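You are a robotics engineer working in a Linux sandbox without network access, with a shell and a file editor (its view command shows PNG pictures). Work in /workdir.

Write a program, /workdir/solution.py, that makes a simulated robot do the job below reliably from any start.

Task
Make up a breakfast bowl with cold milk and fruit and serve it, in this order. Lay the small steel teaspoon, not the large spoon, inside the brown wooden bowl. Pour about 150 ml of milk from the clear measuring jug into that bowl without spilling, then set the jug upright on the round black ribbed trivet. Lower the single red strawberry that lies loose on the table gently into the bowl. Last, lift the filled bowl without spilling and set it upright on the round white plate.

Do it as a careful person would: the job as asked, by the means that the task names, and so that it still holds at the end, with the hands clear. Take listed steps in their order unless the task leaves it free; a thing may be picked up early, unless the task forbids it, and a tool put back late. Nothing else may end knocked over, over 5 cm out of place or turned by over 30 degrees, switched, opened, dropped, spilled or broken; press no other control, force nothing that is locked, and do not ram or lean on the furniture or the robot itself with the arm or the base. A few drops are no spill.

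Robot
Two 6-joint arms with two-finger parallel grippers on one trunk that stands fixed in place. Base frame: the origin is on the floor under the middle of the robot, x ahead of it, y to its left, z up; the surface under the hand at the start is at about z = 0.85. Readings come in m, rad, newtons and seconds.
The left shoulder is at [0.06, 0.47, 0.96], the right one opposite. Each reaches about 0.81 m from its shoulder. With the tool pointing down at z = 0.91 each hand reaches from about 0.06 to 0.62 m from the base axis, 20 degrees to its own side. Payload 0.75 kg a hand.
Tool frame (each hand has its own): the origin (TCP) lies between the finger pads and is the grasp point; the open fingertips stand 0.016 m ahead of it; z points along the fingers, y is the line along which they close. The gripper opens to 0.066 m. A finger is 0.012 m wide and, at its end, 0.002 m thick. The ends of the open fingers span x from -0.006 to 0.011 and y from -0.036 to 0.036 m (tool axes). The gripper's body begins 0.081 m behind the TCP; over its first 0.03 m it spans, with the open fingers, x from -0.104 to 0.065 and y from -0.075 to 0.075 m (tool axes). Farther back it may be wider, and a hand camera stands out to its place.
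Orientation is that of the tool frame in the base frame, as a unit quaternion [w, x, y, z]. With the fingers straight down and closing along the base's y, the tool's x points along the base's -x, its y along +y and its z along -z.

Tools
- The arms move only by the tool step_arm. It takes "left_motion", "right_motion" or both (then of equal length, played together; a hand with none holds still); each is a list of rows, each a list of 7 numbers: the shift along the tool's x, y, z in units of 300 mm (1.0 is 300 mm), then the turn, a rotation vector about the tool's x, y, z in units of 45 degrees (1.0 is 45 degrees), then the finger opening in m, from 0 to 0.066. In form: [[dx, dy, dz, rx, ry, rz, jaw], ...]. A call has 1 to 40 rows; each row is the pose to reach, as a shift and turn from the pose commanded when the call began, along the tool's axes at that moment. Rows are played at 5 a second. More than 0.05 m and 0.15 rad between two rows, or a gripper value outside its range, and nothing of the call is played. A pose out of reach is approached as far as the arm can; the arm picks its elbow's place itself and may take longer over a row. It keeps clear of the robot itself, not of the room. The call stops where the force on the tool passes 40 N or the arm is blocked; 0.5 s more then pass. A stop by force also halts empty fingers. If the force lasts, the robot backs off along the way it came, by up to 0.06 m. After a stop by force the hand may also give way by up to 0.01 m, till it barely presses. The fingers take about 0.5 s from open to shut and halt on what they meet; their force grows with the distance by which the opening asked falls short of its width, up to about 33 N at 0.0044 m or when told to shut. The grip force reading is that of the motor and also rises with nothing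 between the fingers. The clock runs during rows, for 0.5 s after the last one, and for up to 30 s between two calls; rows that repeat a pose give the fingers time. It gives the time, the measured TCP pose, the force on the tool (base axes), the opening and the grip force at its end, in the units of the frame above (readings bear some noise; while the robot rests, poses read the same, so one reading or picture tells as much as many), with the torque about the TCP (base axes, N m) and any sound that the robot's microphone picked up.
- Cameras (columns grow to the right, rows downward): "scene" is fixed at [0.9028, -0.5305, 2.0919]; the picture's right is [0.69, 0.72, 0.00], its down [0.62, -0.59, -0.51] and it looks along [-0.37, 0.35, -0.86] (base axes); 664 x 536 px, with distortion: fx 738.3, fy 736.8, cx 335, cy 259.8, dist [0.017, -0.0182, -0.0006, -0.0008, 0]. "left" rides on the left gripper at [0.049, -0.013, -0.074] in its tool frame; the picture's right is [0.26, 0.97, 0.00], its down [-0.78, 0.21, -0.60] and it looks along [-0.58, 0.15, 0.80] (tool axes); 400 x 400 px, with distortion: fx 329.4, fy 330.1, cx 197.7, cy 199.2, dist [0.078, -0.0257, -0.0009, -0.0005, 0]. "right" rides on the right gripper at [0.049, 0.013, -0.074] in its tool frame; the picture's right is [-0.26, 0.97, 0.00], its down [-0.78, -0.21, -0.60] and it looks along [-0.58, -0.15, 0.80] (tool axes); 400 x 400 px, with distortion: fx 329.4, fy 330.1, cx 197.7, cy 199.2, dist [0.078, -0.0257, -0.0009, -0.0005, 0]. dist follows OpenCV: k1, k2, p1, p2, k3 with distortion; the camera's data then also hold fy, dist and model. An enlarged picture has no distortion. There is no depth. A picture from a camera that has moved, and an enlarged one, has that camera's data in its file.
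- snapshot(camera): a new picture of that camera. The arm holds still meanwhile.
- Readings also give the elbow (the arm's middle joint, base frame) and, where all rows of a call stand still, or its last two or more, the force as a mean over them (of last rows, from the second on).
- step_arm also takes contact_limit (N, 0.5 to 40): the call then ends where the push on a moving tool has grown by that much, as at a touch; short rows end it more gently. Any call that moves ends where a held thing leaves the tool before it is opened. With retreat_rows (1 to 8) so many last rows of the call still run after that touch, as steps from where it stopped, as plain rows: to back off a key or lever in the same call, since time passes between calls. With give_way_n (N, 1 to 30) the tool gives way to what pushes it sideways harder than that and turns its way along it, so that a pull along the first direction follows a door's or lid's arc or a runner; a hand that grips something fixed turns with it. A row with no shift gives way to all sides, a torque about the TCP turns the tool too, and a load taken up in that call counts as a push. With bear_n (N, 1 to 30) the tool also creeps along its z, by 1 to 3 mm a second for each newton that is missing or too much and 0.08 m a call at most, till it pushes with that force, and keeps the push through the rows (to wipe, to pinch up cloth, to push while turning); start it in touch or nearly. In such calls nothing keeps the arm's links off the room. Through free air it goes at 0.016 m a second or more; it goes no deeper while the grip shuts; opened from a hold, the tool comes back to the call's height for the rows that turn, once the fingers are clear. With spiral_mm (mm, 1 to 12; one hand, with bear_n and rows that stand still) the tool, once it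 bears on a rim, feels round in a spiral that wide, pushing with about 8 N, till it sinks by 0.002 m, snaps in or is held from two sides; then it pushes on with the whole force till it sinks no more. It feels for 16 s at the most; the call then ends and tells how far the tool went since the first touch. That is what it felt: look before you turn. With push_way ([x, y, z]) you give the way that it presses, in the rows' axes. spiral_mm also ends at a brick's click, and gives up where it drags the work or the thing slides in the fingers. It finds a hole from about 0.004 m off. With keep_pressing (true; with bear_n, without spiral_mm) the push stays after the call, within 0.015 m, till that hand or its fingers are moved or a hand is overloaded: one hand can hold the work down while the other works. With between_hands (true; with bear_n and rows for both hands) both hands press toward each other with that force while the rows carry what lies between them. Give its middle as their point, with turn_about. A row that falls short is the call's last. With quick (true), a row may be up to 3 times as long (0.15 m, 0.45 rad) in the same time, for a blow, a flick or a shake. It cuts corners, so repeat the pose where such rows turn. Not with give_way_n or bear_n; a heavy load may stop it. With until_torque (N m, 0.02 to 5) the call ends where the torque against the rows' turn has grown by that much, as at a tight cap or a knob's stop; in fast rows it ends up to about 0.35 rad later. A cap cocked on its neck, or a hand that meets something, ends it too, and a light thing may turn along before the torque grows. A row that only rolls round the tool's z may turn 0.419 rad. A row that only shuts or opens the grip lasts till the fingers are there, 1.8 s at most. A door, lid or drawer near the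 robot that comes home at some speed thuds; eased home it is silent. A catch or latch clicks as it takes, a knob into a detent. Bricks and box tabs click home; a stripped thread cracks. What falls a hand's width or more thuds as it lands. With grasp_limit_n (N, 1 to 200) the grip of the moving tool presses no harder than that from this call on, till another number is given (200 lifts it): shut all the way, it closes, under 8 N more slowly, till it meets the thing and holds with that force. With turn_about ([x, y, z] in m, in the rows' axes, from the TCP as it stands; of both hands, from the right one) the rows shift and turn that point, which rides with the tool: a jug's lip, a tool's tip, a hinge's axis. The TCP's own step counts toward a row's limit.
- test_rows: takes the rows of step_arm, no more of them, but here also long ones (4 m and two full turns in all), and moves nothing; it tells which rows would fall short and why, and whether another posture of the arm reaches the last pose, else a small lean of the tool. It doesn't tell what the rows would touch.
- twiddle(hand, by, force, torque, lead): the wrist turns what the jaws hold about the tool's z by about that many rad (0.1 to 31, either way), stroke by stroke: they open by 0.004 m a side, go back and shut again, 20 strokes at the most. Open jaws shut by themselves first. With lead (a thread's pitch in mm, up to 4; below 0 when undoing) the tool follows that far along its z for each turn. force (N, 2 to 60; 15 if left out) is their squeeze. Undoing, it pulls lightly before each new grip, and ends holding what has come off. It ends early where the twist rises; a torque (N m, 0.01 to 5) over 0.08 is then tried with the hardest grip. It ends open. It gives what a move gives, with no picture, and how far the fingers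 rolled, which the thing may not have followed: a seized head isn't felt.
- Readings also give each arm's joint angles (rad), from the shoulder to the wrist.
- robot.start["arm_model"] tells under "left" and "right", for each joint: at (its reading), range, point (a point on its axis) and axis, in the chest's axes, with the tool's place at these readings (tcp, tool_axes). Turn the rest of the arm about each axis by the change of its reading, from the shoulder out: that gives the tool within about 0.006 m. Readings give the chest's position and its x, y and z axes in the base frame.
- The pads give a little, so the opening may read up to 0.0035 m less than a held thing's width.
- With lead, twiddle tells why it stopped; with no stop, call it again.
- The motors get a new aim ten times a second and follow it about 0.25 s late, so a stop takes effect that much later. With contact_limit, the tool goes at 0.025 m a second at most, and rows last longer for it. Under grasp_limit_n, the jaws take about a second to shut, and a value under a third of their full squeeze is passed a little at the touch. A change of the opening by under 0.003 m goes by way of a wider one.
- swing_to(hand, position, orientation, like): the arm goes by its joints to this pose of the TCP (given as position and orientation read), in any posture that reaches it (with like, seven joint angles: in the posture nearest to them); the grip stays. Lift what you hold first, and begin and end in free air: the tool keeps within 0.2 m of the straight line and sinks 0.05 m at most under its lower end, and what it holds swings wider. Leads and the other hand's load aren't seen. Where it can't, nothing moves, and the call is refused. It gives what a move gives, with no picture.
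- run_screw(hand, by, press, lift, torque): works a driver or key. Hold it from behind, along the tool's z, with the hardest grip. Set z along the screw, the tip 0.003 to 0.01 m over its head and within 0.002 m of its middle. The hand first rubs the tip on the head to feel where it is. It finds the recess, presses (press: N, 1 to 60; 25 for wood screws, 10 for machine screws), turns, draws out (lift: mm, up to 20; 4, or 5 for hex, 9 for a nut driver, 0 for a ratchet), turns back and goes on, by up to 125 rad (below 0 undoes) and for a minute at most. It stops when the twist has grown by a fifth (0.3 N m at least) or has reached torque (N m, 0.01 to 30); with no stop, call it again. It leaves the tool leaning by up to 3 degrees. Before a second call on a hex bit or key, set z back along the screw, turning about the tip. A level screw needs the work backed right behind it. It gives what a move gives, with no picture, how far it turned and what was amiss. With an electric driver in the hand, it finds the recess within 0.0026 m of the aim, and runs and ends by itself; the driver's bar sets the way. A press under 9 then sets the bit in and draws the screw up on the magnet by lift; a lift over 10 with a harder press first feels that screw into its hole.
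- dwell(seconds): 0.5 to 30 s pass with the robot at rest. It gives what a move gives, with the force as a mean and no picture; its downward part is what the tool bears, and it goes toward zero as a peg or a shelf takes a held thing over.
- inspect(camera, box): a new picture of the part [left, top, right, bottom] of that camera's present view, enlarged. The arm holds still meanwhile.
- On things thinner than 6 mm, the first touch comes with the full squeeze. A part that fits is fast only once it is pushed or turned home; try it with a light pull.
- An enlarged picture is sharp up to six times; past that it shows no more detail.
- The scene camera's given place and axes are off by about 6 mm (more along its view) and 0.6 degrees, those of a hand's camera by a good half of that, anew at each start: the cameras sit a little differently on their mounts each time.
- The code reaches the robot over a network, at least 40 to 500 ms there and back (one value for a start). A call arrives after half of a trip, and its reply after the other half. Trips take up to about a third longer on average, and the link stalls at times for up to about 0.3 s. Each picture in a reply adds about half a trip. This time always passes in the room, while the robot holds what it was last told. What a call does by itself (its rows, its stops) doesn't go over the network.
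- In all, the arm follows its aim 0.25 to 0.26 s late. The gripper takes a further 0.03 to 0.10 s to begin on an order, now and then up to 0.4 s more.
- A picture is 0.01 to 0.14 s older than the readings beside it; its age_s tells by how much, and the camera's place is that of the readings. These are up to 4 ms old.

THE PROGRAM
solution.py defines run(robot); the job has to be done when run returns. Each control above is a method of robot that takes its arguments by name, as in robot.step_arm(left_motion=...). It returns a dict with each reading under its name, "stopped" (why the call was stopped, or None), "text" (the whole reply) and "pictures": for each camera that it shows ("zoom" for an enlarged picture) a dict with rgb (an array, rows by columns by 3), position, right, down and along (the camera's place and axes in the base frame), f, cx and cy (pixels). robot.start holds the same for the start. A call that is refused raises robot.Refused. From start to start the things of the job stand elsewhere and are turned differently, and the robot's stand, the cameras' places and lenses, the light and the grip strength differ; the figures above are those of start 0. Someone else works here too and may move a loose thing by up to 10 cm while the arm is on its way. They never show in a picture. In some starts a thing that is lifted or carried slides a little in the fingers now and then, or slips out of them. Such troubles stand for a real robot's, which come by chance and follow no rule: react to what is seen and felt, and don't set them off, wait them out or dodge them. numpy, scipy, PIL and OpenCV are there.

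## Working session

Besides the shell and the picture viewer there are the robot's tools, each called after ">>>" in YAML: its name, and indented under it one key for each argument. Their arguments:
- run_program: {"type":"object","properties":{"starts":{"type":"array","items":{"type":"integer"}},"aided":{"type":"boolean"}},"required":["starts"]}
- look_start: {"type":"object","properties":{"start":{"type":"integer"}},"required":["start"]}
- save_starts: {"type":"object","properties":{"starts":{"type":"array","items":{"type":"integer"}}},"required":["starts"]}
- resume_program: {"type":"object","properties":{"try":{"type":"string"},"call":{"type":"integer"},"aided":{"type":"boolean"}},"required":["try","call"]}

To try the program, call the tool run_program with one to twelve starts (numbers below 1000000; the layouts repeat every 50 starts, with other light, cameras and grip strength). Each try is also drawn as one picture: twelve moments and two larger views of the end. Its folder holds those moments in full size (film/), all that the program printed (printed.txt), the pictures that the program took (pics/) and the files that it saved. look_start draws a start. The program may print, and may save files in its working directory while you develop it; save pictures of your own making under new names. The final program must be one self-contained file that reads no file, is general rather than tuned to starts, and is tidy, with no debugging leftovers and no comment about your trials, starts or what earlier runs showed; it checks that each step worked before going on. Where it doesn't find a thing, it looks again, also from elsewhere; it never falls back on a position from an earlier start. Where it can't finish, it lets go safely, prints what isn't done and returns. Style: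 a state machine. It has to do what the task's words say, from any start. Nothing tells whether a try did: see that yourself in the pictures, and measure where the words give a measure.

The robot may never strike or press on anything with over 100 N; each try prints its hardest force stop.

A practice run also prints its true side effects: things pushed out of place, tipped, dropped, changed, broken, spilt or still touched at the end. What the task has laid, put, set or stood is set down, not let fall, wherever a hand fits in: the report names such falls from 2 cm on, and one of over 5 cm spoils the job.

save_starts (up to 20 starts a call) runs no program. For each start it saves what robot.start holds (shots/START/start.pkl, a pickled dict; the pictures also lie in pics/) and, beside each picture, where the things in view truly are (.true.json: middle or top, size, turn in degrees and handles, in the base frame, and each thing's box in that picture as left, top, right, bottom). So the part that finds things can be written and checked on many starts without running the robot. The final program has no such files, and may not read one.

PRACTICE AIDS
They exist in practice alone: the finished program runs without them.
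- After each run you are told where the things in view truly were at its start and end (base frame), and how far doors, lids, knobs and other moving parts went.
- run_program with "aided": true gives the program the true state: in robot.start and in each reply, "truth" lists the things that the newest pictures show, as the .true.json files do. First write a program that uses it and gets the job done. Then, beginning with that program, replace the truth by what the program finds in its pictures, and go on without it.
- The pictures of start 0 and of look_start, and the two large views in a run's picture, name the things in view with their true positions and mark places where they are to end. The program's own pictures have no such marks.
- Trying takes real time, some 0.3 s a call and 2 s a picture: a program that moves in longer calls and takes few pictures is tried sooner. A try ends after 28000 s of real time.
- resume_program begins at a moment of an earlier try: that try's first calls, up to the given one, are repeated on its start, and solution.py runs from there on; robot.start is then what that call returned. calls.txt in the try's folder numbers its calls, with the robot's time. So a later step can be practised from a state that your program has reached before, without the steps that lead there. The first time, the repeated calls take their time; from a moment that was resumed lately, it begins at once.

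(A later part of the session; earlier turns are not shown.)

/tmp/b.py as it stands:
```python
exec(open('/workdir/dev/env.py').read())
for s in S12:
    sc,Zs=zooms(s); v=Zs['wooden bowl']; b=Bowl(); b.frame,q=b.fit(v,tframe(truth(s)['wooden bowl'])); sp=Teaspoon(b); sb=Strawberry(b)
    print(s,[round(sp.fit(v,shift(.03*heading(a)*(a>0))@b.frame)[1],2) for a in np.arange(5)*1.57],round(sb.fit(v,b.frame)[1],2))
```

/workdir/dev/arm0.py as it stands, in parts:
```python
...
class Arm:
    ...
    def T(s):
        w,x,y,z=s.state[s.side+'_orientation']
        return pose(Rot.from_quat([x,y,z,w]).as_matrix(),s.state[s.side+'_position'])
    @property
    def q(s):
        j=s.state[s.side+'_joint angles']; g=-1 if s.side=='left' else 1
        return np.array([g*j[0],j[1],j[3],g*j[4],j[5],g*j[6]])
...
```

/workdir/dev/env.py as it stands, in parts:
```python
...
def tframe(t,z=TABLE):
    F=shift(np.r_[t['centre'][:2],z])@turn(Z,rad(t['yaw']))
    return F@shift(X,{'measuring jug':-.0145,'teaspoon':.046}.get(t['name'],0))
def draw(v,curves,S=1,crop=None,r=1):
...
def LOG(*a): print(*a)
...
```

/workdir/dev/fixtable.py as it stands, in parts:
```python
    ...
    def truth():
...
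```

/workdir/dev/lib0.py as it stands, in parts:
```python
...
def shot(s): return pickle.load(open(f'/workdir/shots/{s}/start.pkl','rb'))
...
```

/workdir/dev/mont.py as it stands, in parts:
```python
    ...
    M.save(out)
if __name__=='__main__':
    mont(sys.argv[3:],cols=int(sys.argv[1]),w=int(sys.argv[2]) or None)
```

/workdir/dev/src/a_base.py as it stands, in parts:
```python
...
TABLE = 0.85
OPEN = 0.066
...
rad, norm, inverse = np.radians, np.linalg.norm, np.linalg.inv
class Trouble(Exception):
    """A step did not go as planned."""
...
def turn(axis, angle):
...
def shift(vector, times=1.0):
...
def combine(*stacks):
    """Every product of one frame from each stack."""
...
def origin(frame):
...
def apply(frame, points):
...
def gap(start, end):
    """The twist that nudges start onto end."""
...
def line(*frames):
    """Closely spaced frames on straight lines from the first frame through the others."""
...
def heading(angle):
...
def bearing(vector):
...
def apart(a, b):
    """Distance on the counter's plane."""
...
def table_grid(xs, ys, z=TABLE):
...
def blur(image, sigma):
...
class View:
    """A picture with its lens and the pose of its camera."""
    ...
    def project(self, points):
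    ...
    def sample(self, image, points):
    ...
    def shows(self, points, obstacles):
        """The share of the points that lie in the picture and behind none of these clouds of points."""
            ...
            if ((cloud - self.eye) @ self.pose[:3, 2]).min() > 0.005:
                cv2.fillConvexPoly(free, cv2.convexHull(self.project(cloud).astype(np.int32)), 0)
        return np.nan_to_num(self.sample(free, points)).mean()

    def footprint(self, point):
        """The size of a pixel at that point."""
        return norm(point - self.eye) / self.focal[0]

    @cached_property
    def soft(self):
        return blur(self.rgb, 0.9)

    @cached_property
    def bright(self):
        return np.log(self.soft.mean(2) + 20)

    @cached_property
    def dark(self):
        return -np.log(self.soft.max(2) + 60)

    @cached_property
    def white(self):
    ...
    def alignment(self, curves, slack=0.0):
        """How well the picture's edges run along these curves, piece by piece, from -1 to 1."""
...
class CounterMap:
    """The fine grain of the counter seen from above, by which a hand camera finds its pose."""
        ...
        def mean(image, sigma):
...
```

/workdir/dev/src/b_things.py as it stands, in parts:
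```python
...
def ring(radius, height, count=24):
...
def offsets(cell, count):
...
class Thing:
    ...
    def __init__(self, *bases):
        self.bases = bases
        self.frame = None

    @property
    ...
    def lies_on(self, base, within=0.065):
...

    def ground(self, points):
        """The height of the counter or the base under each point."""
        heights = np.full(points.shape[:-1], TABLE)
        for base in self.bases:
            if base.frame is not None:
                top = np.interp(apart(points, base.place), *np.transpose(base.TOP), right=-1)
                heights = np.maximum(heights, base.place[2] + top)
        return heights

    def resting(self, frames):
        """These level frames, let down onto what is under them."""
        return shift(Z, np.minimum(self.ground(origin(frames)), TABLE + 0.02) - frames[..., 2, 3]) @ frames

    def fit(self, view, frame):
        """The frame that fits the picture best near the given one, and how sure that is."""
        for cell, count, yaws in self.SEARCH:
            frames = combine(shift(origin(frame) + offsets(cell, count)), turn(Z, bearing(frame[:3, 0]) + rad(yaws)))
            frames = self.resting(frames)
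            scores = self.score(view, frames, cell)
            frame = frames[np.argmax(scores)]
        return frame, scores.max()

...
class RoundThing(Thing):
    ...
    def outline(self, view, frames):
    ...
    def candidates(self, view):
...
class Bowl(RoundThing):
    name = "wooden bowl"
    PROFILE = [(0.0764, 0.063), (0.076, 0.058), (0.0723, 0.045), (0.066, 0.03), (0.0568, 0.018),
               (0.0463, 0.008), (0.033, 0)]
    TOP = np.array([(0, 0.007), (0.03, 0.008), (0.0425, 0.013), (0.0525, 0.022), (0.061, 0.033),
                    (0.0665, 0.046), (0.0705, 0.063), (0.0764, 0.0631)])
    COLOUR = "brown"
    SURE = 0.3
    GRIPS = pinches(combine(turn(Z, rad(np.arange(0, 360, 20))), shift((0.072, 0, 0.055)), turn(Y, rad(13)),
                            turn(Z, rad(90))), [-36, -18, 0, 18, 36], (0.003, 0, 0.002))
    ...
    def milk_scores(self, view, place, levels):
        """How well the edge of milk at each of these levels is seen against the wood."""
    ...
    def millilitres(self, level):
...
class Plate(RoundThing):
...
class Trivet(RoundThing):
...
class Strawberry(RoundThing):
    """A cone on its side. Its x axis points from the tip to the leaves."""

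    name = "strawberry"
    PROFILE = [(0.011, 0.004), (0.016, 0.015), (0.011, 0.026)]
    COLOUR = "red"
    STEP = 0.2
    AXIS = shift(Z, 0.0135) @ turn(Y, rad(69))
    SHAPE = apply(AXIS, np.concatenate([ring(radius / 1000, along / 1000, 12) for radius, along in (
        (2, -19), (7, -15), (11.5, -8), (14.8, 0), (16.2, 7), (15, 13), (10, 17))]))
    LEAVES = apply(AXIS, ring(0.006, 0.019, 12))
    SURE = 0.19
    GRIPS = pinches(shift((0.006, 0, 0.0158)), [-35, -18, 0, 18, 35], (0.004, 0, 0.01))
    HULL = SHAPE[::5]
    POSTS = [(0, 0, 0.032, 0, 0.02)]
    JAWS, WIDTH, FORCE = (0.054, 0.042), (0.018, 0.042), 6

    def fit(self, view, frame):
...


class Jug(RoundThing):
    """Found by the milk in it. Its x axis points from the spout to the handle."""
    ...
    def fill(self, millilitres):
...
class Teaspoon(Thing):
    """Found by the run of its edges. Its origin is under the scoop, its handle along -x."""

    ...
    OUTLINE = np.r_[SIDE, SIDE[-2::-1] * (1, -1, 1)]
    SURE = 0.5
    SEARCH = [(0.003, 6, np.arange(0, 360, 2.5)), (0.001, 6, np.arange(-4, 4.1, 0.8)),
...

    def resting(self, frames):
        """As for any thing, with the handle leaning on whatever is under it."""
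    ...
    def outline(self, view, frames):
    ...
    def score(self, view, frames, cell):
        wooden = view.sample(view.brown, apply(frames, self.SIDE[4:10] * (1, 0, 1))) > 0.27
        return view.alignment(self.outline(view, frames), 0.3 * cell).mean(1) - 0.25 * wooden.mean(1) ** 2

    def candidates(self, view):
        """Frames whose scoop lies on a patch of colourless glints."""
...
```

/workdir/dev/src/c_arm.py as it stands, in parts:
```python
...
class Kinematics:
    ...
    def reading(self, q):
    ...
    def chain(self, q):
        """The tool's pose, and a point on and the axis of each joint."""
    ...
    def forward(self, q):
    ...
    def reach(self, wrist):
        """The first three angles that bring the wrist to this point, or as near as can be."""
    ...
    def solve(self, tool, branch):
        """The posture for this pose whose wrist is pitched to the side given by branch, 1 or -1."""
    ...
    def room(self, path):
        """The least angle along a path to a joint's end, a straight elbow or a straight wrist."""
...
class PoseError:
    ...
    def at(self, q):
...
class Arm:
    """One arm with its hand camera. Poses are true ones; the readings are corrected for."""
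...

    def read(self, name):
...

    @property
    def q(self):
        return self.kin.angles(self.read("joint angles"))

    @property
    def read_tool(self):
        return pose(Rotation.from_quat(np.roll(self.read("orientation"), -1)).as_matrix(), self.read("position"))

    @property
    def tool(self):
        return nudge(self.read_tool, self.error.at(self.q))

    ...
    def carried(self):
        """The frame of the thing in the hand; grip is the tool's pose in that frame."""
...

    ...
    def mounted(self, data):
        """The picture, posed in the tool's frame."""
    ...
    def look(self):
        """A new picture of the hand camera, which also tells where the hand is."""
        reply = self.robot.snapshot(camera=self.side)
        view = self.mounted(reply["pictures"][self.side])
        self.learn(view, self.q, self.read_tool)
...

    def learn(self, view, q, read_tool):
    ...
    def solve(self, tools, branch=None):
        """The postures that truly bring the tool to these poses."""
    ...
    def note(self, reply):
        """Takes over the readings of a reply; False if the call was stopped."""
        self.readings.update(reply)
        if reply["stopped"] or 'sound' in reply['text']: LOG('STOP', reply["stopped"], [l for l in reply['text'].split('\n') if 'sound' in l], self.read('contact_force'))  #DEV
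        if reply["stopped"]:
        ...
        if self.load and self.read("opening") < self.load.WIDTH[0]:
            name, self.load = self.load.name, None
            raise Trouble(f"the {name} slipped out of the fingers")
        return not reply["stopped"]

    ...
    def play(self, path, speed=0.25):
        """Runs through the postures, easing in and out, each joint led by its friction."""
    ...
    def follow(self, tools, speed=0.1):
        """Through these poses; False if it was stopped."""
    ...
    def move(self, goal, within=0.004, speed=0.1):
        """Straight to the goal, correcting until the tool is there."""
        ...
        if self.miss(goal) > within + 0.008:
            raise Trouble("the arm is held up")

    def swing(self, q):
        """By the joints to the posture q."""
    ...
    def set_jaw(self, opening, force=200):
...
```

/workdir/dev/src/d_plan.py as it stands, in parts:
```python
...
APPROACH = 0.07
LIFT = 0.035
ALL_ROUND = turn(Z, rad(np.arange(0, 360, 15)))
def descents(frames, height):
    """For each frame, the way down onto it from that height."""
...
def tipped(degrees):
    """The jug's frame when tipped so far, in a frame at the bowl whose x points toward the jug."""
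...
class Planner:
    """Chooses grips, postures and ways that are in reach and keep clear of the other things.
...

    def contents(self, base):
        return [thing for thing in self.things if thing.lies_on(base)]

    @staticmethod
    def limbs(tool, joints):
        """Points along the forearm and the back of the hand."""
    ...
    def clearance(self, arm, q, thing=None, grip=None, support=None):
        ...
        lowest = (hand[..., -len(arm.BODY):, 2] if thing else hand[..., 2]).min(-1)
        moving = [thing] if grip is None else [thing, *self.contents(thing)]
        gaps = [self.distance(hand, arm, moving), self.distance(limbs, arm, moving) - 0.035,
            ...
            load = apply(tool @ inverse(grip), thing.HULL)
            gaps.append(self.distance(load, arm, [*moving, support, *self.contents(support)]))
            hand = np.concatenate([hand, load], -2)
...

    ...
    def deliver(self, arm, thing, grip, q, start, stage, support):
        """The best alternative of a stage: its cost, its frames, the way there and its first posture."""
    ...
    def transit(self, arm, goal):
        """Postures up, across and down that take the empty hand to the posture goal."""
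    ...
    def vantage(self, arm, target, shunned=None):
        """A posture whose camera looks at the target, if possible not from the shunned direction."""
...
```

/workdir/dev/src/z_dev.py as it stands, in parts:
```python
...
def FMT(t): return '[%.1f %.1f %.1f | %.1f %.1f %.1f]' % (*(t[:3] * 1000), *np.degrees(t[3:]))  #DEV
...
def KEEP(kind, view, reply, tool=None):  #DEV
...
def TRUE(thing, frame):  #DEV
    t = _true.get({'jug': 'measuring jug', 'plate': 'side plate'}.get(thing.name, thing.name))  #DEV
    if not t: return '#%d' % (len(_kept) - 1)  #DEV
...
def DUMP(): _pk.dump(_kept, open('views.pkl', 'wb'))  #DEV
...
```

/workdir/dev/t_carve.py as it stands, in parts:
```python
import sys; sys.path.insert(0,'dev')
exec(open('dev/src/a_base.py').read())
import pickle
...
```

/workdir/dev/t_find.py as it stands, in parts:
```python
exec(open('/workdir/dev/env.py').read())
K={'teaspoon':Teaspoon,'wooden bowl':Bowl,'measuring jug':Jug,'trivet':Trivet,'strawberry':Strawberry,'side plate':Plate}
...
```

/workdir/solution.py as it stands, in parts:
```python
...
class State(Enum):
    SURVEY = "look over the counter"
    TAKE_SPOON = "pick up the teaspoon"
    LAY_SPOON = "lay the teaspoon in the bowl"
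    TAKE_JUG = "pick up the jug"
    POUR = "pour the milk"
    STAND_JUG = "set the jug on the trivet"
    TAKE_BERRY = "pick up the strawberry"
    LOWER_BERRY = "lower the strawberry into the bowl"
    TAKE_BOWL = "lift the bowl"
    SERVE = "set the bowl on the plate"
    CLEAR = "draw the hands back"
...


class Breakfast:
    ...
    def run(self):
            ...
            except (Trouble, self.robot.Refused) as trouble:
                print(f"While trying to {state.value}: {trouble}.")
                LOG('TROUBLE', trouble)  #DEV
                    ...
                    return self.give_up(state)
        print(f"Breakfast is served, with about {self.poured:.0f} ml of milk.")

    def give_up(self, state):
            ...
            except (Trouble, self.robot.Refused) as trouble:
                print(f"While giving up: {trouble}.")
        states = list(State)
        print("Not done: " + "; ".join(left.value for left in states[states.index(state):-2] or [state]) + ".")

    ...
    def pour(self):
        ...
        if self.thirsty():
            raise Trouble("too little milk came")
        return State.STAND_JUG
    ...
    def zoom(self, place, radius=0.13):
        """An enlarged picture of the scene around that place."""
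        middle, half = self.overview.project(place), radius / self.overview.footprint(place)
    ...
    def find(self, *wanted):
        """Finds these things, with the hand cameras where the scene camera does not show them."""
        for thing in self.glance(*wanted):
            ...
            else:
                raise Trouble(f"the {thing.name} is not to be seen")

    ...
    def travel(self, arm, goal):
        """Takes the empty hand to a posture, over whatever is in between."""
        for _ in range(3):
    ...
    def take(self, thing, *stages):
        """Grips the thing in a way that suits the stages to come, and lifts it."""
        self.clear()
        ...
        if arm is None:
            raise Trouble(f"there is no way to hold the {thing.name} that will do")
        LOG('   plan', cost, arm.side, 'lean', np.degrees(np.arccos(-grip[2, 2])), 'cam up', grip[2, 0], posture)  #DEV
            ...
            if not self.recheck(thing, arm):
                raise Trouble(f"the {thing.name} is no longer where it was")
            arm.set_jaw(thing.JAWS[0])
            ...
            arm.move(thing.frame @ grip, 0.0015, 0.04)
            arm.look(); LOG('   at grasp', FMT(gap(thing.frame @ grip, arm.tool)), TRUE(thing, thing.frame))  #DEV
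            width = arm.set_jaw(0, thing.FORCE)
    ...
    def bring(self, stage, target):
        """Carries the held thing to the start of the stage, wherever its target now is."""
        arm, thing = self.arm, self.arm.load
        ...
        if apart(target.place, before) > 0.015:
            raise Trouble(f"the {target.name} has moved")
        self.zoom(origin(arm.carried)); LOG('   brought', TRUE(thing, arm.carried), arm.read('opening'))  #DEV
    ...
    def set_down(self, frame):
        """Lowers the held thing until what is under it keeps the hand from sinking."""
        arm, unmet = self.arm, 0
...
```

View /tmp/m.png

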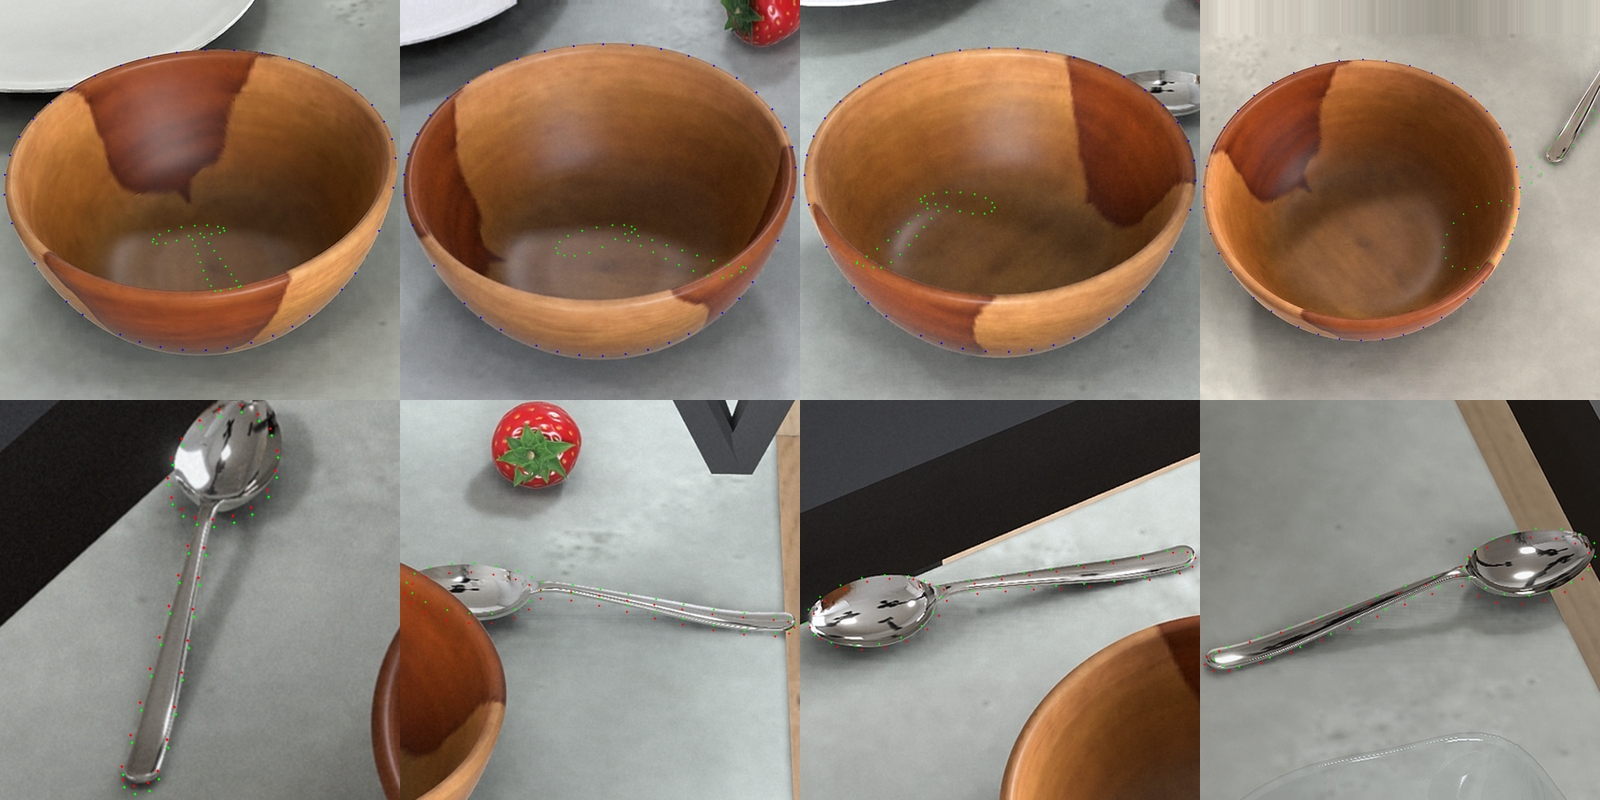

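```bash
cd /workdir && python3 - <<'E'
p='dev/src/b_things.py'; s=open(p).read()
s=s.replace('''        wooden = view.sample(view.brown, apply(frames, self.SIDE[4:10] * (1, 0, 1))) > 0.27
        return view.alignment(self.outline(view, frames), 0.3 * cell).mean(1) - 0.25 * wooden.mean(1) ** 2
''','''        dull = view.sample(view.busy, apply(frames, self.SIDE[1:-1] * (1, 0, 1))) < 0.25
        return view.alignment(self.outline(view, frames), 0.3 * cell).mean(1) - 0.4 * dull.mean(1) ** 2
''')
open(p,'w').write(s)
p='dev/src/a_base.py'; s=open(p).read()
s=s.replace('''    @cached_property
    def slants''','''    @cached_property
    def busy(self):
        return cv2.morphologyEx(self.bright - blur(self.bright, 4), cv2.MORPH_GRADIENT, np.ones((15, 15)))

    @cached_property
    def slants''')
open(p,'w').write(s)
E
for t in 0.25 0.15; do sed -i -E "s/(\(1, 0, 1\)\)\) < )[0-9.]+/\1$t/" dev/src/b_things.py; python3 /tmp/a.py | cut -c1-20 | tr '\n' ' '; python3 /tmp/b.py | tr '\n' ' ';  python3 dev/t_find.py fit spoon; done
```

```text
011_start5 40 0.53 [ 011_start5 41 0.52 [ 011_start5 50 0.52 [ 011_start5 98 0.39 [ 011_start5 111 0.36  011_start5 125 0.44  011_start2 28 0.59 [ 011_start2 29 0.59 [ 011_start2 46 0.6 [- 0 [0.03, 0.01, 0.1, 0.03, 0.05] 0.0 1 [-0.06, -0.01, -0.06, 0.14, 0.04] 0.0 2 [0.21, 0.23, 0.23, 0.16, 0.17] 0.0 3 [0.01, 0.1, 0.05, 0.0, 0.02] 0.0 5 [-0.01, 0.01, -0.02, 0.05, 0.07] 0.0 6 [-0.01, -0.02, 0.11, 0.18, 0.14] 0.0 7 [0.16, 0.16, 0.17, 0.12, 0.22] 0.0 10 [-0.02, -0.02, -0.0, 0.11, 0.11] 0.0 15 [-0.0, 0.0, 0.02, 0.08, 0.06] 0.0 29 [-0.07, -0.02, 0.08, 0.08, 0.12] 0.0 31 [0.06, 0.15, 0.2, 0.05, -0.0] 0.0 36 [0.02, 0.07, 0.0, 0.0, 0.12] 0.0 teaspoon 0.16s 0: 1.0 1.8 1 q0.71/0.31 | 1: 3.6 0.6 -0 q0.64/0.27 | 2: -0.3 2.2 1 q0.62/0.32 | 3: 3.9 3.3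 1 q0.64/0.33 | 5: 0.1 2.9 2 q0.60/0.32 | 6: 0.7 3.0 0 q0.54/0.31 | 7: -2.2 1.3 1 q0.65/0.32 | 10: -2.7 -0.9 -0 q0.59/0.29 | 15: 2.1 4.2 3 q0.67/0.37 | 29: -0.6 -0.4 0 q0.68/0.34 | 31: -0.7 -5.2 -1 q0.62/0.39 | 36: 3.5 0.8 1 q0.57/0.30
011_start5 40 0.53 [ 011_start5 41 0.52 [ 011_start5 50 0.52 [ 011_start5 98 0.39 [ 011_start5 111 0.36  011_start5 125 0.44  011_start2 28 0.6 [- 011_start2 29 0.59 [ 011_start2 46 0.6 [- 0 [0.09, 0.07, 0.16, 0.13, 0.08] 0.0 1 [0.04, 0.1, -0.0, 0.22, 0.1] 0.0 2 [0.24, 0.24, 0.24, 0.3, 0.2] 0.0 3 [0.09, 0.13, 0.14, 0.03, 0.12] 0.0 5 [0.12, 0.17, 0.15, 0.11, 0.07] 0.0 6 [0.04, 0.14, 0.15, 0.23, 0.19] 0.0 7 [0.22, 0.23, 0.22, 0.14, 0.21] 0.0 10 [0.12, 0.17, 0.04, 0.13, 0.1] 0.0 15 [0.13, 0.13, 0.13, 0.1, 0.09] 0.0 29 [-0.01, 0.17, 0.09, 0.06, 0.25] 0.0 31 [0.11, 0.24, 0.26, 0.16, 0.06] 0.0 36 [0.09, 0.12, 0.09, 0.09, 0.12] 0.0 teaspoon 0.21s 0: 1.0 1.8 1 q0.72/0.35 | 1: 3.6 0.6 -0 q0.64/0.24 | 2: -0.3 2.2 1 q0.62/0.35 | 3: 3.7 3.1 1 q0.63/0.37 | 5: 0.1 2.9 2 q0.60/0.34 | 6: 0.5 2.6 0 q0.58/0.34 | 7: -2.2 1.3 1 q0.65/0.33 | 10: 5.7 -0.6 -0 q0.67/0.32 | 15: 2.6 3.9 2 q0.67/0.41 | 29: -0.6 -0.4 0 q0.68/0.44 | 31: -0.5 -5.4 -2 q0.63/0.39 | 36: 3.5 0.8 1 q0.57/0.30
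```

```bash
cd /workdir && sed -i -E "s/(\(1, 0, 1\)\)\) < )[0-9.]+/\10.2/; s/    SURE = 0.5$/    SURE = 0.42/" dev/src/b_things.py && cat > dev/src/e_job.py <<'E'


# ---------------------------------------------------------------- the job

class State(Enum):
    SURVEY = "look over the counter"
    CHECK_SPOON = "see where the teaspoon is"
    TAKE_SPOON = "pick up the teaspoon"
    LAY_SPOON = "lay the teaspoon in the bowl"
    CHECK_JUG = "see where the jug is"
    TAKE_JUG = "pick up the jug"
    POUR = "pour the milk"
    STAND_JUG = "set the jug on the trivet"
    CHECK_BERRY = "see where the strawberry is"
    TAKE_BERRY = "pick up the strawberry"
    LOWER_BERRY = "lower the strawberry into the bowl"
    CHECK_BOWL = "see where the bowl is"
    TAKE_BOWL = "lift the bowl"
    SERVE = "set the bowl on the plate"
    DONE = "done"


class Breakfast:
    """The state machine. Each state's method does its step and returns the next state.

    The work on a thing begins and ends in its CHECK state, which alone leads on to the next
    thing. After trouble, a state is tried again if the thing is still held; else its CHECK is.
    """

    PORTION = 150
    VISITS = 9

    def __init__(self, robot):
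        self.robot = robot
        readings = dict(robot.start)
        self.arms = [Arm(robot, side, readings) for side in ("left", "right")]
        self.plate, self.trivet = bases = Plate(), Trivet()
        self.bowl, self.jug = Bowl(*bases), Jug(*bases)
        self.berry, self.spoon = Strawberry(*bases, self.bowl), Teaspoon(*bases, self.bowl)
        self.things = self.plate, self.trivet, self.bowl, self.jug, self.berry, self.spoon
        self.planner = Planner(self.arms, self.things)
        self.overview = View(robot.start["pictures"]["scene"])
        self.arm = self.arms[0]
        self.poured = 0

    def run(self):
        state = checkpoint = State.SURVEY
        visits = Counter()
        while state is not State.DONE:
            LOG('==', state.name, self.arm.readings['time'], 'cpu', _time.process_time(), 'wall', _time.time() - _t0)  #DEV
            visits[state] += 1
            if visits[state] > self.VISITS:
                return self.give_up(state)
            if state.name.startswith("CHECK"):
                checkpoint = state
            try:
                state = getattr(self, state.name.lower())()
            except (Trouble, self.robot.Refused) as trouble:
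                print(f"While trying to {state.value}: {trouble}.")
                LOG('TROUBLE', trouble); self.zoom(origin(self.arm.tool), 0.2); LOG('   picture', len(_kept) - 1)  #DEV
                if not self.arm.load:
                    state = checkpoint
        print(f"Breakfast is served, with about {self.poured:.0f} ml of milk.")

    def give_up(self, state):
        for step in (self.put_back, self.let_go, self.clear):
            try:
                step()
            except (Trouble, self.robot.Refused) as trouble:
                print(f"While giving up: {trouble}.")
        states = list(State)
        print("Not done: " + "; ".join(left.value for left in states[states.index(state):-1]) + ".")

    # -- the states

    def survey(self):
        first = [(arm.mounted(self.robot.snapshot(camera=arm.side)["pictures"][arm.side]), arm.q, arm.read_tool)
                 for arm in self.arms]
        self.clear()
        tiles = table_grid([0.36, 0.72], [-0.34, 0, 0.36]).reshape(-1, 3)
        counter = CounterMap([self.zoom(place, 0.24) for place in tiles])
        for arm, sighting in zip(self.arms, first):
            arm.counter = counter
            arm.learn(*sighting)
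        return State.CHECK_SPOON

    def check_spoon(self):
        self.clear()
        self.find(self.bowl, self.spoon)
        return State.CHECK_JUG if self.spoon.lies_on(self.bowl, 0.05) else State.TAKE_SPOON

    def take_spoon(self):
        self.take(self.spoon, self.spoon_stage())
        return State.LAY_SPOON

    def lay_spoon(self):
        self.arm.move(self.bring(self.spoon_stage, self.bowl)[-1] @ self.arm.grip, 0.002, 0.05)
        self.let_go()
        return State.CHECK_SPOON

    def check_jug(self):
        self.clear()
        self.find(self.trivet, self.bowl, self.jug)
        return State.CHECK_BERRY if self.jug.lies_on(self.trivet, 0.03) and not self.thirsty else State.TAKE_JUG

    def take_jug(self):
        self.take(self.jug, *[self.pouring_stage()] * self.thirsty, self.trivet_stage())
        return State.POUR

    def pour(self):
        if not self.thirsty:
            return State.STAND_JUG
        spot = self.bring(self.pouring_stage, self.bowl)[0] @ inverse(tipped(0))
        try:
            self.look_from_above(self.idle_arm, self.bowl.place, spot[:3, 0])
            self.tip(spot, 0, 50, 0.09)
            self.arm.move(spot @ tipped(50) @ self.arm.grip)
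            angle = 50
            for limit in (73, 77, 81):
                if self.thirsty:
                    angle = self.dose(spot, angle, limit)
            self.tip(spot, 50, 0, 0.09)
        except Trouble:
            if self.arm.load:
                self.tip(spot, np.degrees(np.arccos(self.arm.carried[2, 2])), 0, 0.12)
            raise
        finally:
            self.travel(self.idle_arm, self.idle_arm.parked)
        if self.thirsty:
            raise Trouble("too little milk came")
        return State.STAND_JUG

    def stand_jug(self):
        self.set_down(self.bring(self.trivet_stage, self.trivet)[-1])
        self.let_go()
        return State.CHECK_JUG

    def check_berry(self):
        self.clear()
        self.find(self.bowl, self.berry)
        return State.CHECK_BOWL if self.berry.lies_on(self.bowl, 0.05) else State.TAKE_BERRY

    def take_berry(self):
        self.take(self.berry, self.berry_stage())
        return State.LOWER_BERRY

    def lower_berry(self):
        self.arm.move(self.bring(self.berry_stage, self.bowl)[-1] @ self.arm.grip, 0.002, 0.04)
        self.let_go()
        return State.CHECK_BERRY

    def check_bowl(self):
        self.clear()
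        self.find(self.plate, self.bowl)
        return State.DONE if self.bowl.lies_on(self.plate, 0.02) else State.TAKE_BOWL

    def take_bowl(self):
        self.take(self.bowl, self.plate_stage())
        return State.SERVE

    def serve(self):
        self.set_down(self.bring(self.plate_stage, self.plate)[-1])
        self.let_go()
        return State.CHECK_BOWL

    # -- where things are to go

    def spoon_stage(self):
        """Scoop on the bowl's floor and handle on its rim, not end on to the scene camera."""
        leaning = shift((0.0135, 0, 0.02)) @ turn(Y, rad(27))
        headings = ALL_ROUND[ALL_ROUND[:, :3, 0] @ heading(bearing(self.bowl.place - self.overview.eye)) < 0.8]
        frames = combine(shift(self.bowl.place), headings, leaning, turn(X, rad([0, -15, 15])))
        return descents(frames, 0.075), self.bowl

    def pouring_stage(self):
        return combine(shift(self.bowl.place), ALL_ROUND)[:, None] @ tipped(np.arange(0, 80, 13)), None

    def trivet_stage(self):
        return descents(self.jug.resting(shift(self.trivet.place) @ ALL_ROUND), 0.03), self.trivet

    def berry_stage(self):
        """Dipping into the milk, beside the spoon."""
        places = 0.021 * heading(bearing(self.spoon.frame[:3, 0]) + rad([-110, -75, 75, 110])) + 0.035 * Z
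        frames = combine(shift(self.bowl.place + places), ALL_ROUND[::2], turn(X, rad([0, -15, 15, -30, 30])),
                         shift((-0.005, 0, -0.015)))
        return descents(frames, 0.075), self.bowl

    def plate_stage(self):
        return descents(self.bowl.resting(shift(self.plate.place) @ ALL_ROUND), 0.035), self.plate

    # -- seeing

    @property
    def idle_arm(self):
        return self.arms[self.arm is self.arms[0]]

    @property
    def clouds(self):
        return [cloud for arm in self.arms for cloud in arm.clouds()]

    def zoom(self, place, radius=0.15):
        """An enlarged picture of the scene around that place."""
        middle, half = self.overview.project(place + 0.03 * Z), radius / self.overview.footprint(place)
        size = np.array(self.overview.rgb.shape[1::-1])
        box = np.r_[np.clip(middle - half, 0, size - 60), np.clip(middle + half, 60, size)]
        reply = self.robot.inspect(camera="scene", box=box.astype(int).tolist())
        KEEP('zoom', View(reply["pictures"]["zoom"]), reply, self.arm.carried if self.arm.load else None)  #DEV
        return View(reply["pictures"]["zoom"])

    def spot(self, thing, view, enlarge):
        """Seeks the thing where it was last, then all over the picture; True if it is found."""
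        def guesses():
            if thing.frame is not None:
                yield thing.frame
            yield from thing.candidates(view)
            yield from (base.frame for base in thing.bases[::-1] if base.frame is not None)

        best, found = thing.SURE, None
        for guess in guesses():
            close = self.zoom(origin(guess)) if enlarge else view
            frame, sure = thing.fit(close, guess)
            if sure > 0.5 * thing.SURE and apart(origin(frame), origin(guess)) > 0.012:
                frame, sure = thing.fit(close, frame)
            LOG('   fit', thing.name, 'scene' if enlarge else 'hand', sure, origin(frame), FMT(gap(guess, frame)), TRUE(thing, frame))  #DEV
            if sure > best:
                best, found = sure, frame
            if best > 1.25 * thing.SURE:
                break
        if found is not None:
            thing.put(found)
        return found is not None

    def glance(self, *wanted):
        """Brings the things up to date from the scene camera; returns the wanted ones not seen."""
        view, missing = View(self.robot.snapshot(camera="scene")["pictures"]["scene"]), []
        for thing in self.things:
            if thing in wanted:
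                if not self.spot(thing, view, True):
                    missing.append(thing)
            elif thing is not self.arm.load and not thing.lies_on(self.bowl):
                if thing.frame is None or thing.present(view, self.clouds) is False:
                    self.spot(thing, view, True)
        return missing

    def look_from_above(self, arm, place, shunned=None):
        posture = self.planner.vantage(arm, place, shunned)
        if posture is not None:
            self.travel(arm, posture)
        return arm.look()

    def find(self, *wanted):
        """Finds these things, with the hand cameras where the scene camera does not show them."""
        for thing in self.glance(*wanted):
            places = [thing.place] if thing.frame is not None else []
            places += list(table_grid([0.33, 0.55], [-0.01, 0.24, -0.26]).reshape(-1, 3))
            for place in places:
                arm = self.idle_arm if self.arm.load else self.arms[int(place[1] < 0)]
                found = self.spot(thing, self.look_from_above(arm, place), False)
                self.travel(arm, arm.parked)
                if found:
                    break
            else:
                raise Trouble(f"the {thing.name} is not to be seen")

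    def gone(self, thing):
        """Whether the scene camera, or else the hand's, shows that the thing has left its place."""
        hand = self.arm.look()
        present = thing.present(self.zoom(thing.place), self.clouds)
        LOG('   gone?', TRUE(thing, thing.frame), present, thing.present(hand, self.clouds))  #DEV
        return (thing.present(hand, self.clouds) if present is None else present) is False

    # -- pouring

    @property
    def thirsty(self):
        return bool(self.poured < self.PORTION - 13)

    def tip(self, spot, start, end, speed):
        angles = np.linspace(start, end, 2 + int(abs(end - start) / 4))[1:]
        return self.arm.follow(spot @ tipped(angles) @ self.arm.grip, speed)

    def dose(self, spot, angle, limit):
        """Tips the jug on step by step, and back while the last of the portion is still on its way."""
        self.measure_milk()
        enough = self.poured + 0.83 * (self.PORTION - self.poured)
        self.tip(spot, 50, angle, 0.05)
        while self.poured < enough and angle < limit:
            step = np.interp(self.poured, [0, 15, 80, 110], [2.5, 1.8, 1.4, 0.8])
            self.tip(spot, angle, angle + step, 0.05)
            angle += step
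            self.measure_milk()
            LOG('   pour', angle, 'ml', self.poured, 't', self.arm.readings['time'], TRUE(self.jug, self.arm.carried))  #DEV
        if not self.tip(spot, angle, 50, 0.15):
            raise Trouble("the arm is held up")
        self.arm.note(self.robot.dwell(seconds=3))
        self.measure_milk()
        LOG('   settled', self.poured)  #DEV
        return angle

    def measure_milk(self):
        """Reads the amount in the bowl off the milk's edge, seen by two cameras."""
        levels, scores = np.arange(0.009, 0.05, 0.0002), []
        for view in (self.zoom(self.bowl.place, 0.1), self.idle_arm.look()):
            frame, sure = self.bowl.fit(view, self.bowl.frame)
            if sure > 0.6 * self.bowl.SURE and apart(origin(frame), self.bowl.place) < 0.02:
                scores.append(self.bowl.milk_scores(view, origin(frame), levels))
                LOG('      milk', sure, FMT(gap(self.bowl.frame, frame)), scores[-1].max(), levels[scores[-1].argmax()])  #DEV
        if not scores:
            raise Trouble("the bowl is no longer under the spout")
        if np.sum(scores, 0).max() > 0.2 + 0.05 * len(scores):
            self.poured = self.bowl.millilitres(levels[np.sum(scores, 0).argmax()])
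            self.jug.fill(Jug.FULL - self.poured)

    # -- handling

    def travel(self, arm, goal):
        """Takes the empty hand to a posture, over whatever is in between."""
        for _ in range(4):
            if np.abs(arm.q - goal).max() < 0.08:
                return
            up, across, down = self.planner.transit(arm, goal)
            if np.abs(across[:, 4]).min() > 0.15:
                arm.play(np.r_[up, across, down])
            elif arm.play(up) and arm.swing(across[-1]):
                arm.play(down)
        raise Trouble("the arm is held up")

    def clear(self):
        """Backs the hands off along their fingers, takes them out of the way and opens them."""
        for arm in self.arms:
            if arm.jaw < OPEN:
                arm.back_off(arm.tool, APPROACH)
            self.travel(arm, arm.parked)
            if arm.jaw < OPEN:
                arm.set_jaw(OPEN)

    def take(self, thing, *stages):
        """Grips the thing in a way that suits the stages to come, and lifts it."""
        if not self.arm.load:
            cost, arm, grip, posture = self.planner.take(thing, stages)
            if arm is None:
                raise Trouble(f"there is no way to hold the {thing.name} that will do")
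            LOG('   plan', cost, arm.side, 'lean', np.degrees(np.arccos(-grip[2, 2])), 'cam up', grip[2, 0], posture)  #DEV
            self.arm = arm
            self.travel(arm, posture)
            arm.look()
            arm.set_jaw(thing.JAWS[0])
            for short, within, speed in ((APPROACH - 0.01, 0.004, 0.08), (0.03, 0.002, 0.06), (0, 0.0015, 0.04)):
                arm.move(thing.frame @ grip @ shift(Z, -short), within, speed)
                if self.gone(thing):
                    raise Trouble(f"the {thing.name} is no longer where it was")
            LOG('   at grasp', FMT(gap(thing.frame @ grip, arm.tool)))  #DEV
            arm.grasp(thing, grip)
        self.arm.move(shift(Z, LIFT) @ thing.frame @ self.arm.grip, 0.005, 0.04)
        self.zoom(thing.place); LOG('   lifted', TRUE(thing, self.arm.carried), self.arm.read('opening'))  #DEV

    def carry(self, stage, support):
        """Carries the held thing to the start of the best alternative of a stage, and returns that."""
        arm, thing = self.arm, self.arm.load
        cost, frames, way, _ = self.planner.deliver(arm, thing, arm.grip, arm.q, arm.carried, stage, support)
        if frames is None:
            self.put_back()
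            self.let_go()
            raise Trouble(f"the {thing.name} has to be held in another way")
        LOG('   carry', cost, 'height', (arm.kin.forward(way) @ inverse(arm.grip))[:, 2, 3].max() - TABLE + arm.error.at(arm.q)[2])  #DEV
        if not arm.play(way, thing.SPEED):
            raise Trouble("the arm is held up")
        arm.move(frames[0] @ arm.grip, 0.006, thing.SPEED)
        return frames

    def bring(self, stage, target):
        """Carries the held thing to the start of the stage, wherever its target now is."""
        self.glance()
        frames = self.carry(*stage())
        self.zoom(origin(self.arm.carried)); LOG('   brought', TRUE(self.arm.load, self.arm.carried), self.arm.read('opening'))  #DEV
        if self.gone(target):
            before = target.place
            self.find(target)
            if apart(target.place, before) > 0.006:
                raise Trouble(f"the {target.name} has moved")
        return frames

    def set_down(self, frame):
        """Lowers the held thing until what is under it keeps the hand from sinking."""
        arm, unmet = self.arm, 0
        goal = frame @ arm.grip
        arm.move(shift(Z, 0.02) @ goal, 0.003, 0.04)
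        for _ in range(16):
            height = origin(arm.tool)[2]
            arm.follow((shift(Z, height - 0.004 - goal[2, 3]) @ goal)[None], 0.03)
            unmet = max(0, unmet + 0.003 - height + origin(arm.tool)[2])
            LOG('      down', FMT(gap(goal, arm.tool)), unmet, arm.read('contact_force'))  #DEV
            if unmet > 0.008:
                break
        self.zoom(origin(frame)); LOG('   set down', TRUE(arm.load, arm.carried))  #DEV

    def put_back(self):
        """Sets the held thing down where it was taken, or else where it is."""
        arm, thing = self.arm, self.arm.load
        if thing:
            way, cost = self.planner.carry(arm, thing, arm.grip, arm.q, arm.carried, shift(Z, LIFT) @ thing.frame)
            if np.isfinite(cost):
                arm.play(way, thing.SPEED)
            self.set_down(thing.settled(arm.carried))

    def let_go(self):
        if self.arm.load:
            _t, _tool = self.arm.load, self.arm.tool  #DEV
            self.arm.release()
            self.zoom(_t.place); LOG('   opened', FMT(gap(_tool, self.arm.tool)), TRUE(_t, _tool @ inverse(self.arm.grip)))  #DEV


def run(robot):
    try:  #DEV
        Breakfast(robot).run()  #DEV
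    finally:  #DEV
        DUMP()  #DEV
    return  #DEV
    Breakfast(robot).run()
E
python3 - <<'E'
p='/workdir/dev/src/b_things.py'; s=open(p).read()
s=s.replace('''        self.bases = bases
        self.frame = None
''','''        self.bases, self.guests, self.frame = bases, [], None
        for base in bases:
            base.guests.append(self)
''')
s=s.replace('''    def ground(self, points):''','''    @property
    def contents(self):
        return [guest for guest in self.guests if guest.lies_on(self)]

    def put(self, frame):
        """Notes that the thing, with all that lies on it, is now at this frame."""
        for guest in self.contents:
            guest.frame = frame @ inverse(self.frame) @ guest.frame
        self.frame = frame

    def ground(self, points):''')
s=s.replace('''        """These level frames, let down onto what is under them."""
        return shift(Z, np.minimum(self.ground(origin(frames)), TABLE + 0.02) - frames[..., 2, 3]) @ frames
''','''        """These frames, set level and let down onto what is under them."""
        heights = np.minimum(self.ground(origin(frames)), TABLE + 0.02)
        return shift(Z, heights) @ shift(origin(frames) * (1, 1, 0)) @ turn(Z, bearing(frames[..., 0]))
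''')
s=s.replace('''            frames = combine(shift(origin(frame) + offsets(cell, count)), turn(Z, bearing(frame[:3, 0]) + rad(yaws)))
            frames = self.resting(frames)
''','''            places = origin(frame) + offsets(cell, count)
            frames = self.resting(combine(shift(places), turn(Z, bearing(frame[:, 0]) + rad(yaws))))
''')
open(p,'w').write(s)
p='/workdir/dev/src/e_job.py'; s=open(p).read()
s=s.replace("thing.settled(","thing.resting(")
open(p,'w').write(s)
p='/workdir/dev/src/c_arm.py'; s=open(p).read()
s=s.replace('''            name, self.load = self.load.name, None
            raise Trouble(f"the {name} slipped out of the fingers")''','''            raise Trouble(f"the {self.unload().name} slipped out of the fingers")''')
s+='''
    def back_off(self, tool, distance):
        """Backs off from this pose along the fingers, as far as that is in reach."""
        tools = line(self.tool, tool @ shift(Z, -distance))
        tools = tools[np.logical_and.accumulate(self.kin.room(self.solve(tools)[:, None]) > -0.09)]
        if len(tools):
            self.follow(tools, 0.06)

    def grasp(self, thing, grip):
        """Shuts the fingers, which centre the thing between them."""
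        width = self.set_jaw(0, thing.FORCE)
        LOG('   width', width, self.read('finger_force'))  #DEV
        if not thing.WIDTH[0] < width < thing.WIDTH[1]:
            self.set_jaw(thing.JAWS[0])
            raise Trouble(f"the fingers did not close on the {thing.name}")
        reached = inverse(thing.frame) @ self.tool
        self.load, self.grip = thing, reached @ shift(Y, origin(inverse(reached) @ grip)[1])

    def unload(self):
        thing, self.load = self.load, None
        thing.put(thing.resting(self.carried))
        return thing

    def release(self):
        tool = self.tool
        self.set_jaw(self.unload().JAWS[1])
        self.back_off(tool, 0.02)
'''
open(p,'w').write(s)
p='/workdir/dev/src/d_plan.py'; s=open(p).read()
s=s.replace('''    def contents(self, base):
        return [thing for thing in self.things if thing.lies_on(base)]

''','').replace("*self.contents(thing)","*thing.contents").replace("[*moving, support, *self.contents(support)]","[*moving, support, *(support.contents if support else [])]")
open(p,'w').write(s)
E
cat > dev/t_plan.py <<'E'
exec(open('/workdir/dev/env.py').read())
class Fake: pass
def world(s):
    r=Fake(); r.start=shot(s); T=truth(s); B=Breakfast(r)
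    for a in B.arms: setq(a,a.parked)
    for n,t in zip(('side plate','trivet','wooden bowl','measuring jug','strawberry','teaspoon'),B.things): t.frame=tframe(T[n])
    return B
def setq(a,q):
    F=a.kin.forward(q); a.readings.update({a.side+'_joint angles':a.kin.reading(q),a.side+'_position':origin(F),a.side+'_orientation':np.roll(Rotation.from_matrix(F[:3,:3]).as_quat(),1)})
def go(B,thing,stages,out):
    P=B.planner; t0=time.time(); c,arm,G,q=P.take(thing,stages)
    if arm is None: out.append(f'{thing.name} NONE'); thing.put(thing.resting(stages[-1][0][0,-1])); return
    q=arm.solve(shift(Z,LIFT)@thing.frame@G,np.sign(q[4])); start=shift(Z,LIFT)@thing.frame; b=int(np.sign(q[4])); t1=time.time()-t0; h=[]
    for st,su in stages:
        e,fr,way,q=P.deliver(arm,thing,G,q,start,st,su); start=fr[0]; h.append(int(1000*((arm.kin.forward(way)@inverse(G))[:,2,3].max()-TABLE)))
        if su is None:
            setq(arm,q); w=B.arms[arm is B.arms[0]]; spot=fr[0]@inverse(tipped(0)); v=P.vantage(w,B.bowl.place,spot[:3,0]); setq(w,v); d=9; arm.load,arm.grip=thing,G
            def pts(a): return np.r_[apply(a.tool,a.hand(.06)),P.limbs(a.tool,a.kin.chain(a.q)[1])]
            for f in fr:
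                setq(arm,arm.solve(f@G,b)); d=min(d,norm(np.r_[pts(arm),apply(f,thing.HULL)][:,None]-pts(w),axis=-1).min())
            h.append('w%d sh%.1f'%(d*1000,B.overview.shows(B.bowl.place+ring(.057,.028),arm.clouds()[:-1]+w.clouds()))); arm.load=None; setq(arm,arm.parked); setq(w,w.parked)
    out.append('%s %s%d c%.1f lean%d h%s %.0fs'%(thing.name[:3],arm.side[0],b,c,np.degrees(np.arccos(-G[2,2]))+.1,str(h).replace("'",''),t1)); thing.put(thing.resting(fr[-1]))
if __name__=='__main__':
  which=sys.argv[2] if len(sys.argv)>2 else 'sjbw'
  for s in eval(sys.argv[1]):
    B=world(s); out=[]
    go(B,B.spoon,[B.spoon_stage()],out)
    if 'j' in which: go(B,B.jug,[B.pouring_stage(),B.trivet_stage()],out)
    else: B.jug.put(B.jug.resting(B.trivet.frame))
    if 'b' in which: go(B,B.berry,[B.berry_stage()],out)
    if 'w' in which: go(B,B.bowl,[B.plate_stage()],out)
    print(s,' | '.join(out),flush=True)
E
python3 dev/t_plan.py 0,1,17,25,41
```

```text
0 tea l1 c0.2 lean0 h[95] 1s | jug l1 c0.7 lean52 h[40, w25 sh1.0, 48] 1s | str r1 c1.7 lean18 h[95] 1s | woo r1 c0.3 lean13 h[42] 2s
1 tea l1 c1.5 lean15 h[95] 1s | jug l1 c1.3 lean52 h[40, w14 sh1.0, 108] 2s | str r1 c2.1 lean18 h[95] 0s | woo r1 c0.3 lean22 h[42] 2s
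17 tea r1 c0.9 lean15 h[95] 0s | jug l1 c1.1 lean52 h[40, w14 sh1.0, 108] 2s | str r1 c2.4 lean0 h[97] 1s | woo r1 c0.3 lean13 h[42] 2s
25 tea l1 c1.8 lean15 h[95] 0s | jug l1 c0.9 lean64 h[40, w25 sh1.0, 48] 3s | str r1 c3.0 lean35 h[95] 0s | woo r1 c0.5 lean38 h[42] 2s
41 tea l1 c0.5 lean15 h[95] 0s | jug l1 c0.9 lean64 h[40, w25 sh1.0, 48] 3s | str r1 c5.2 lean35 h[95] 0s | woo r1 c0.5 lean38 h[42] 2s
```

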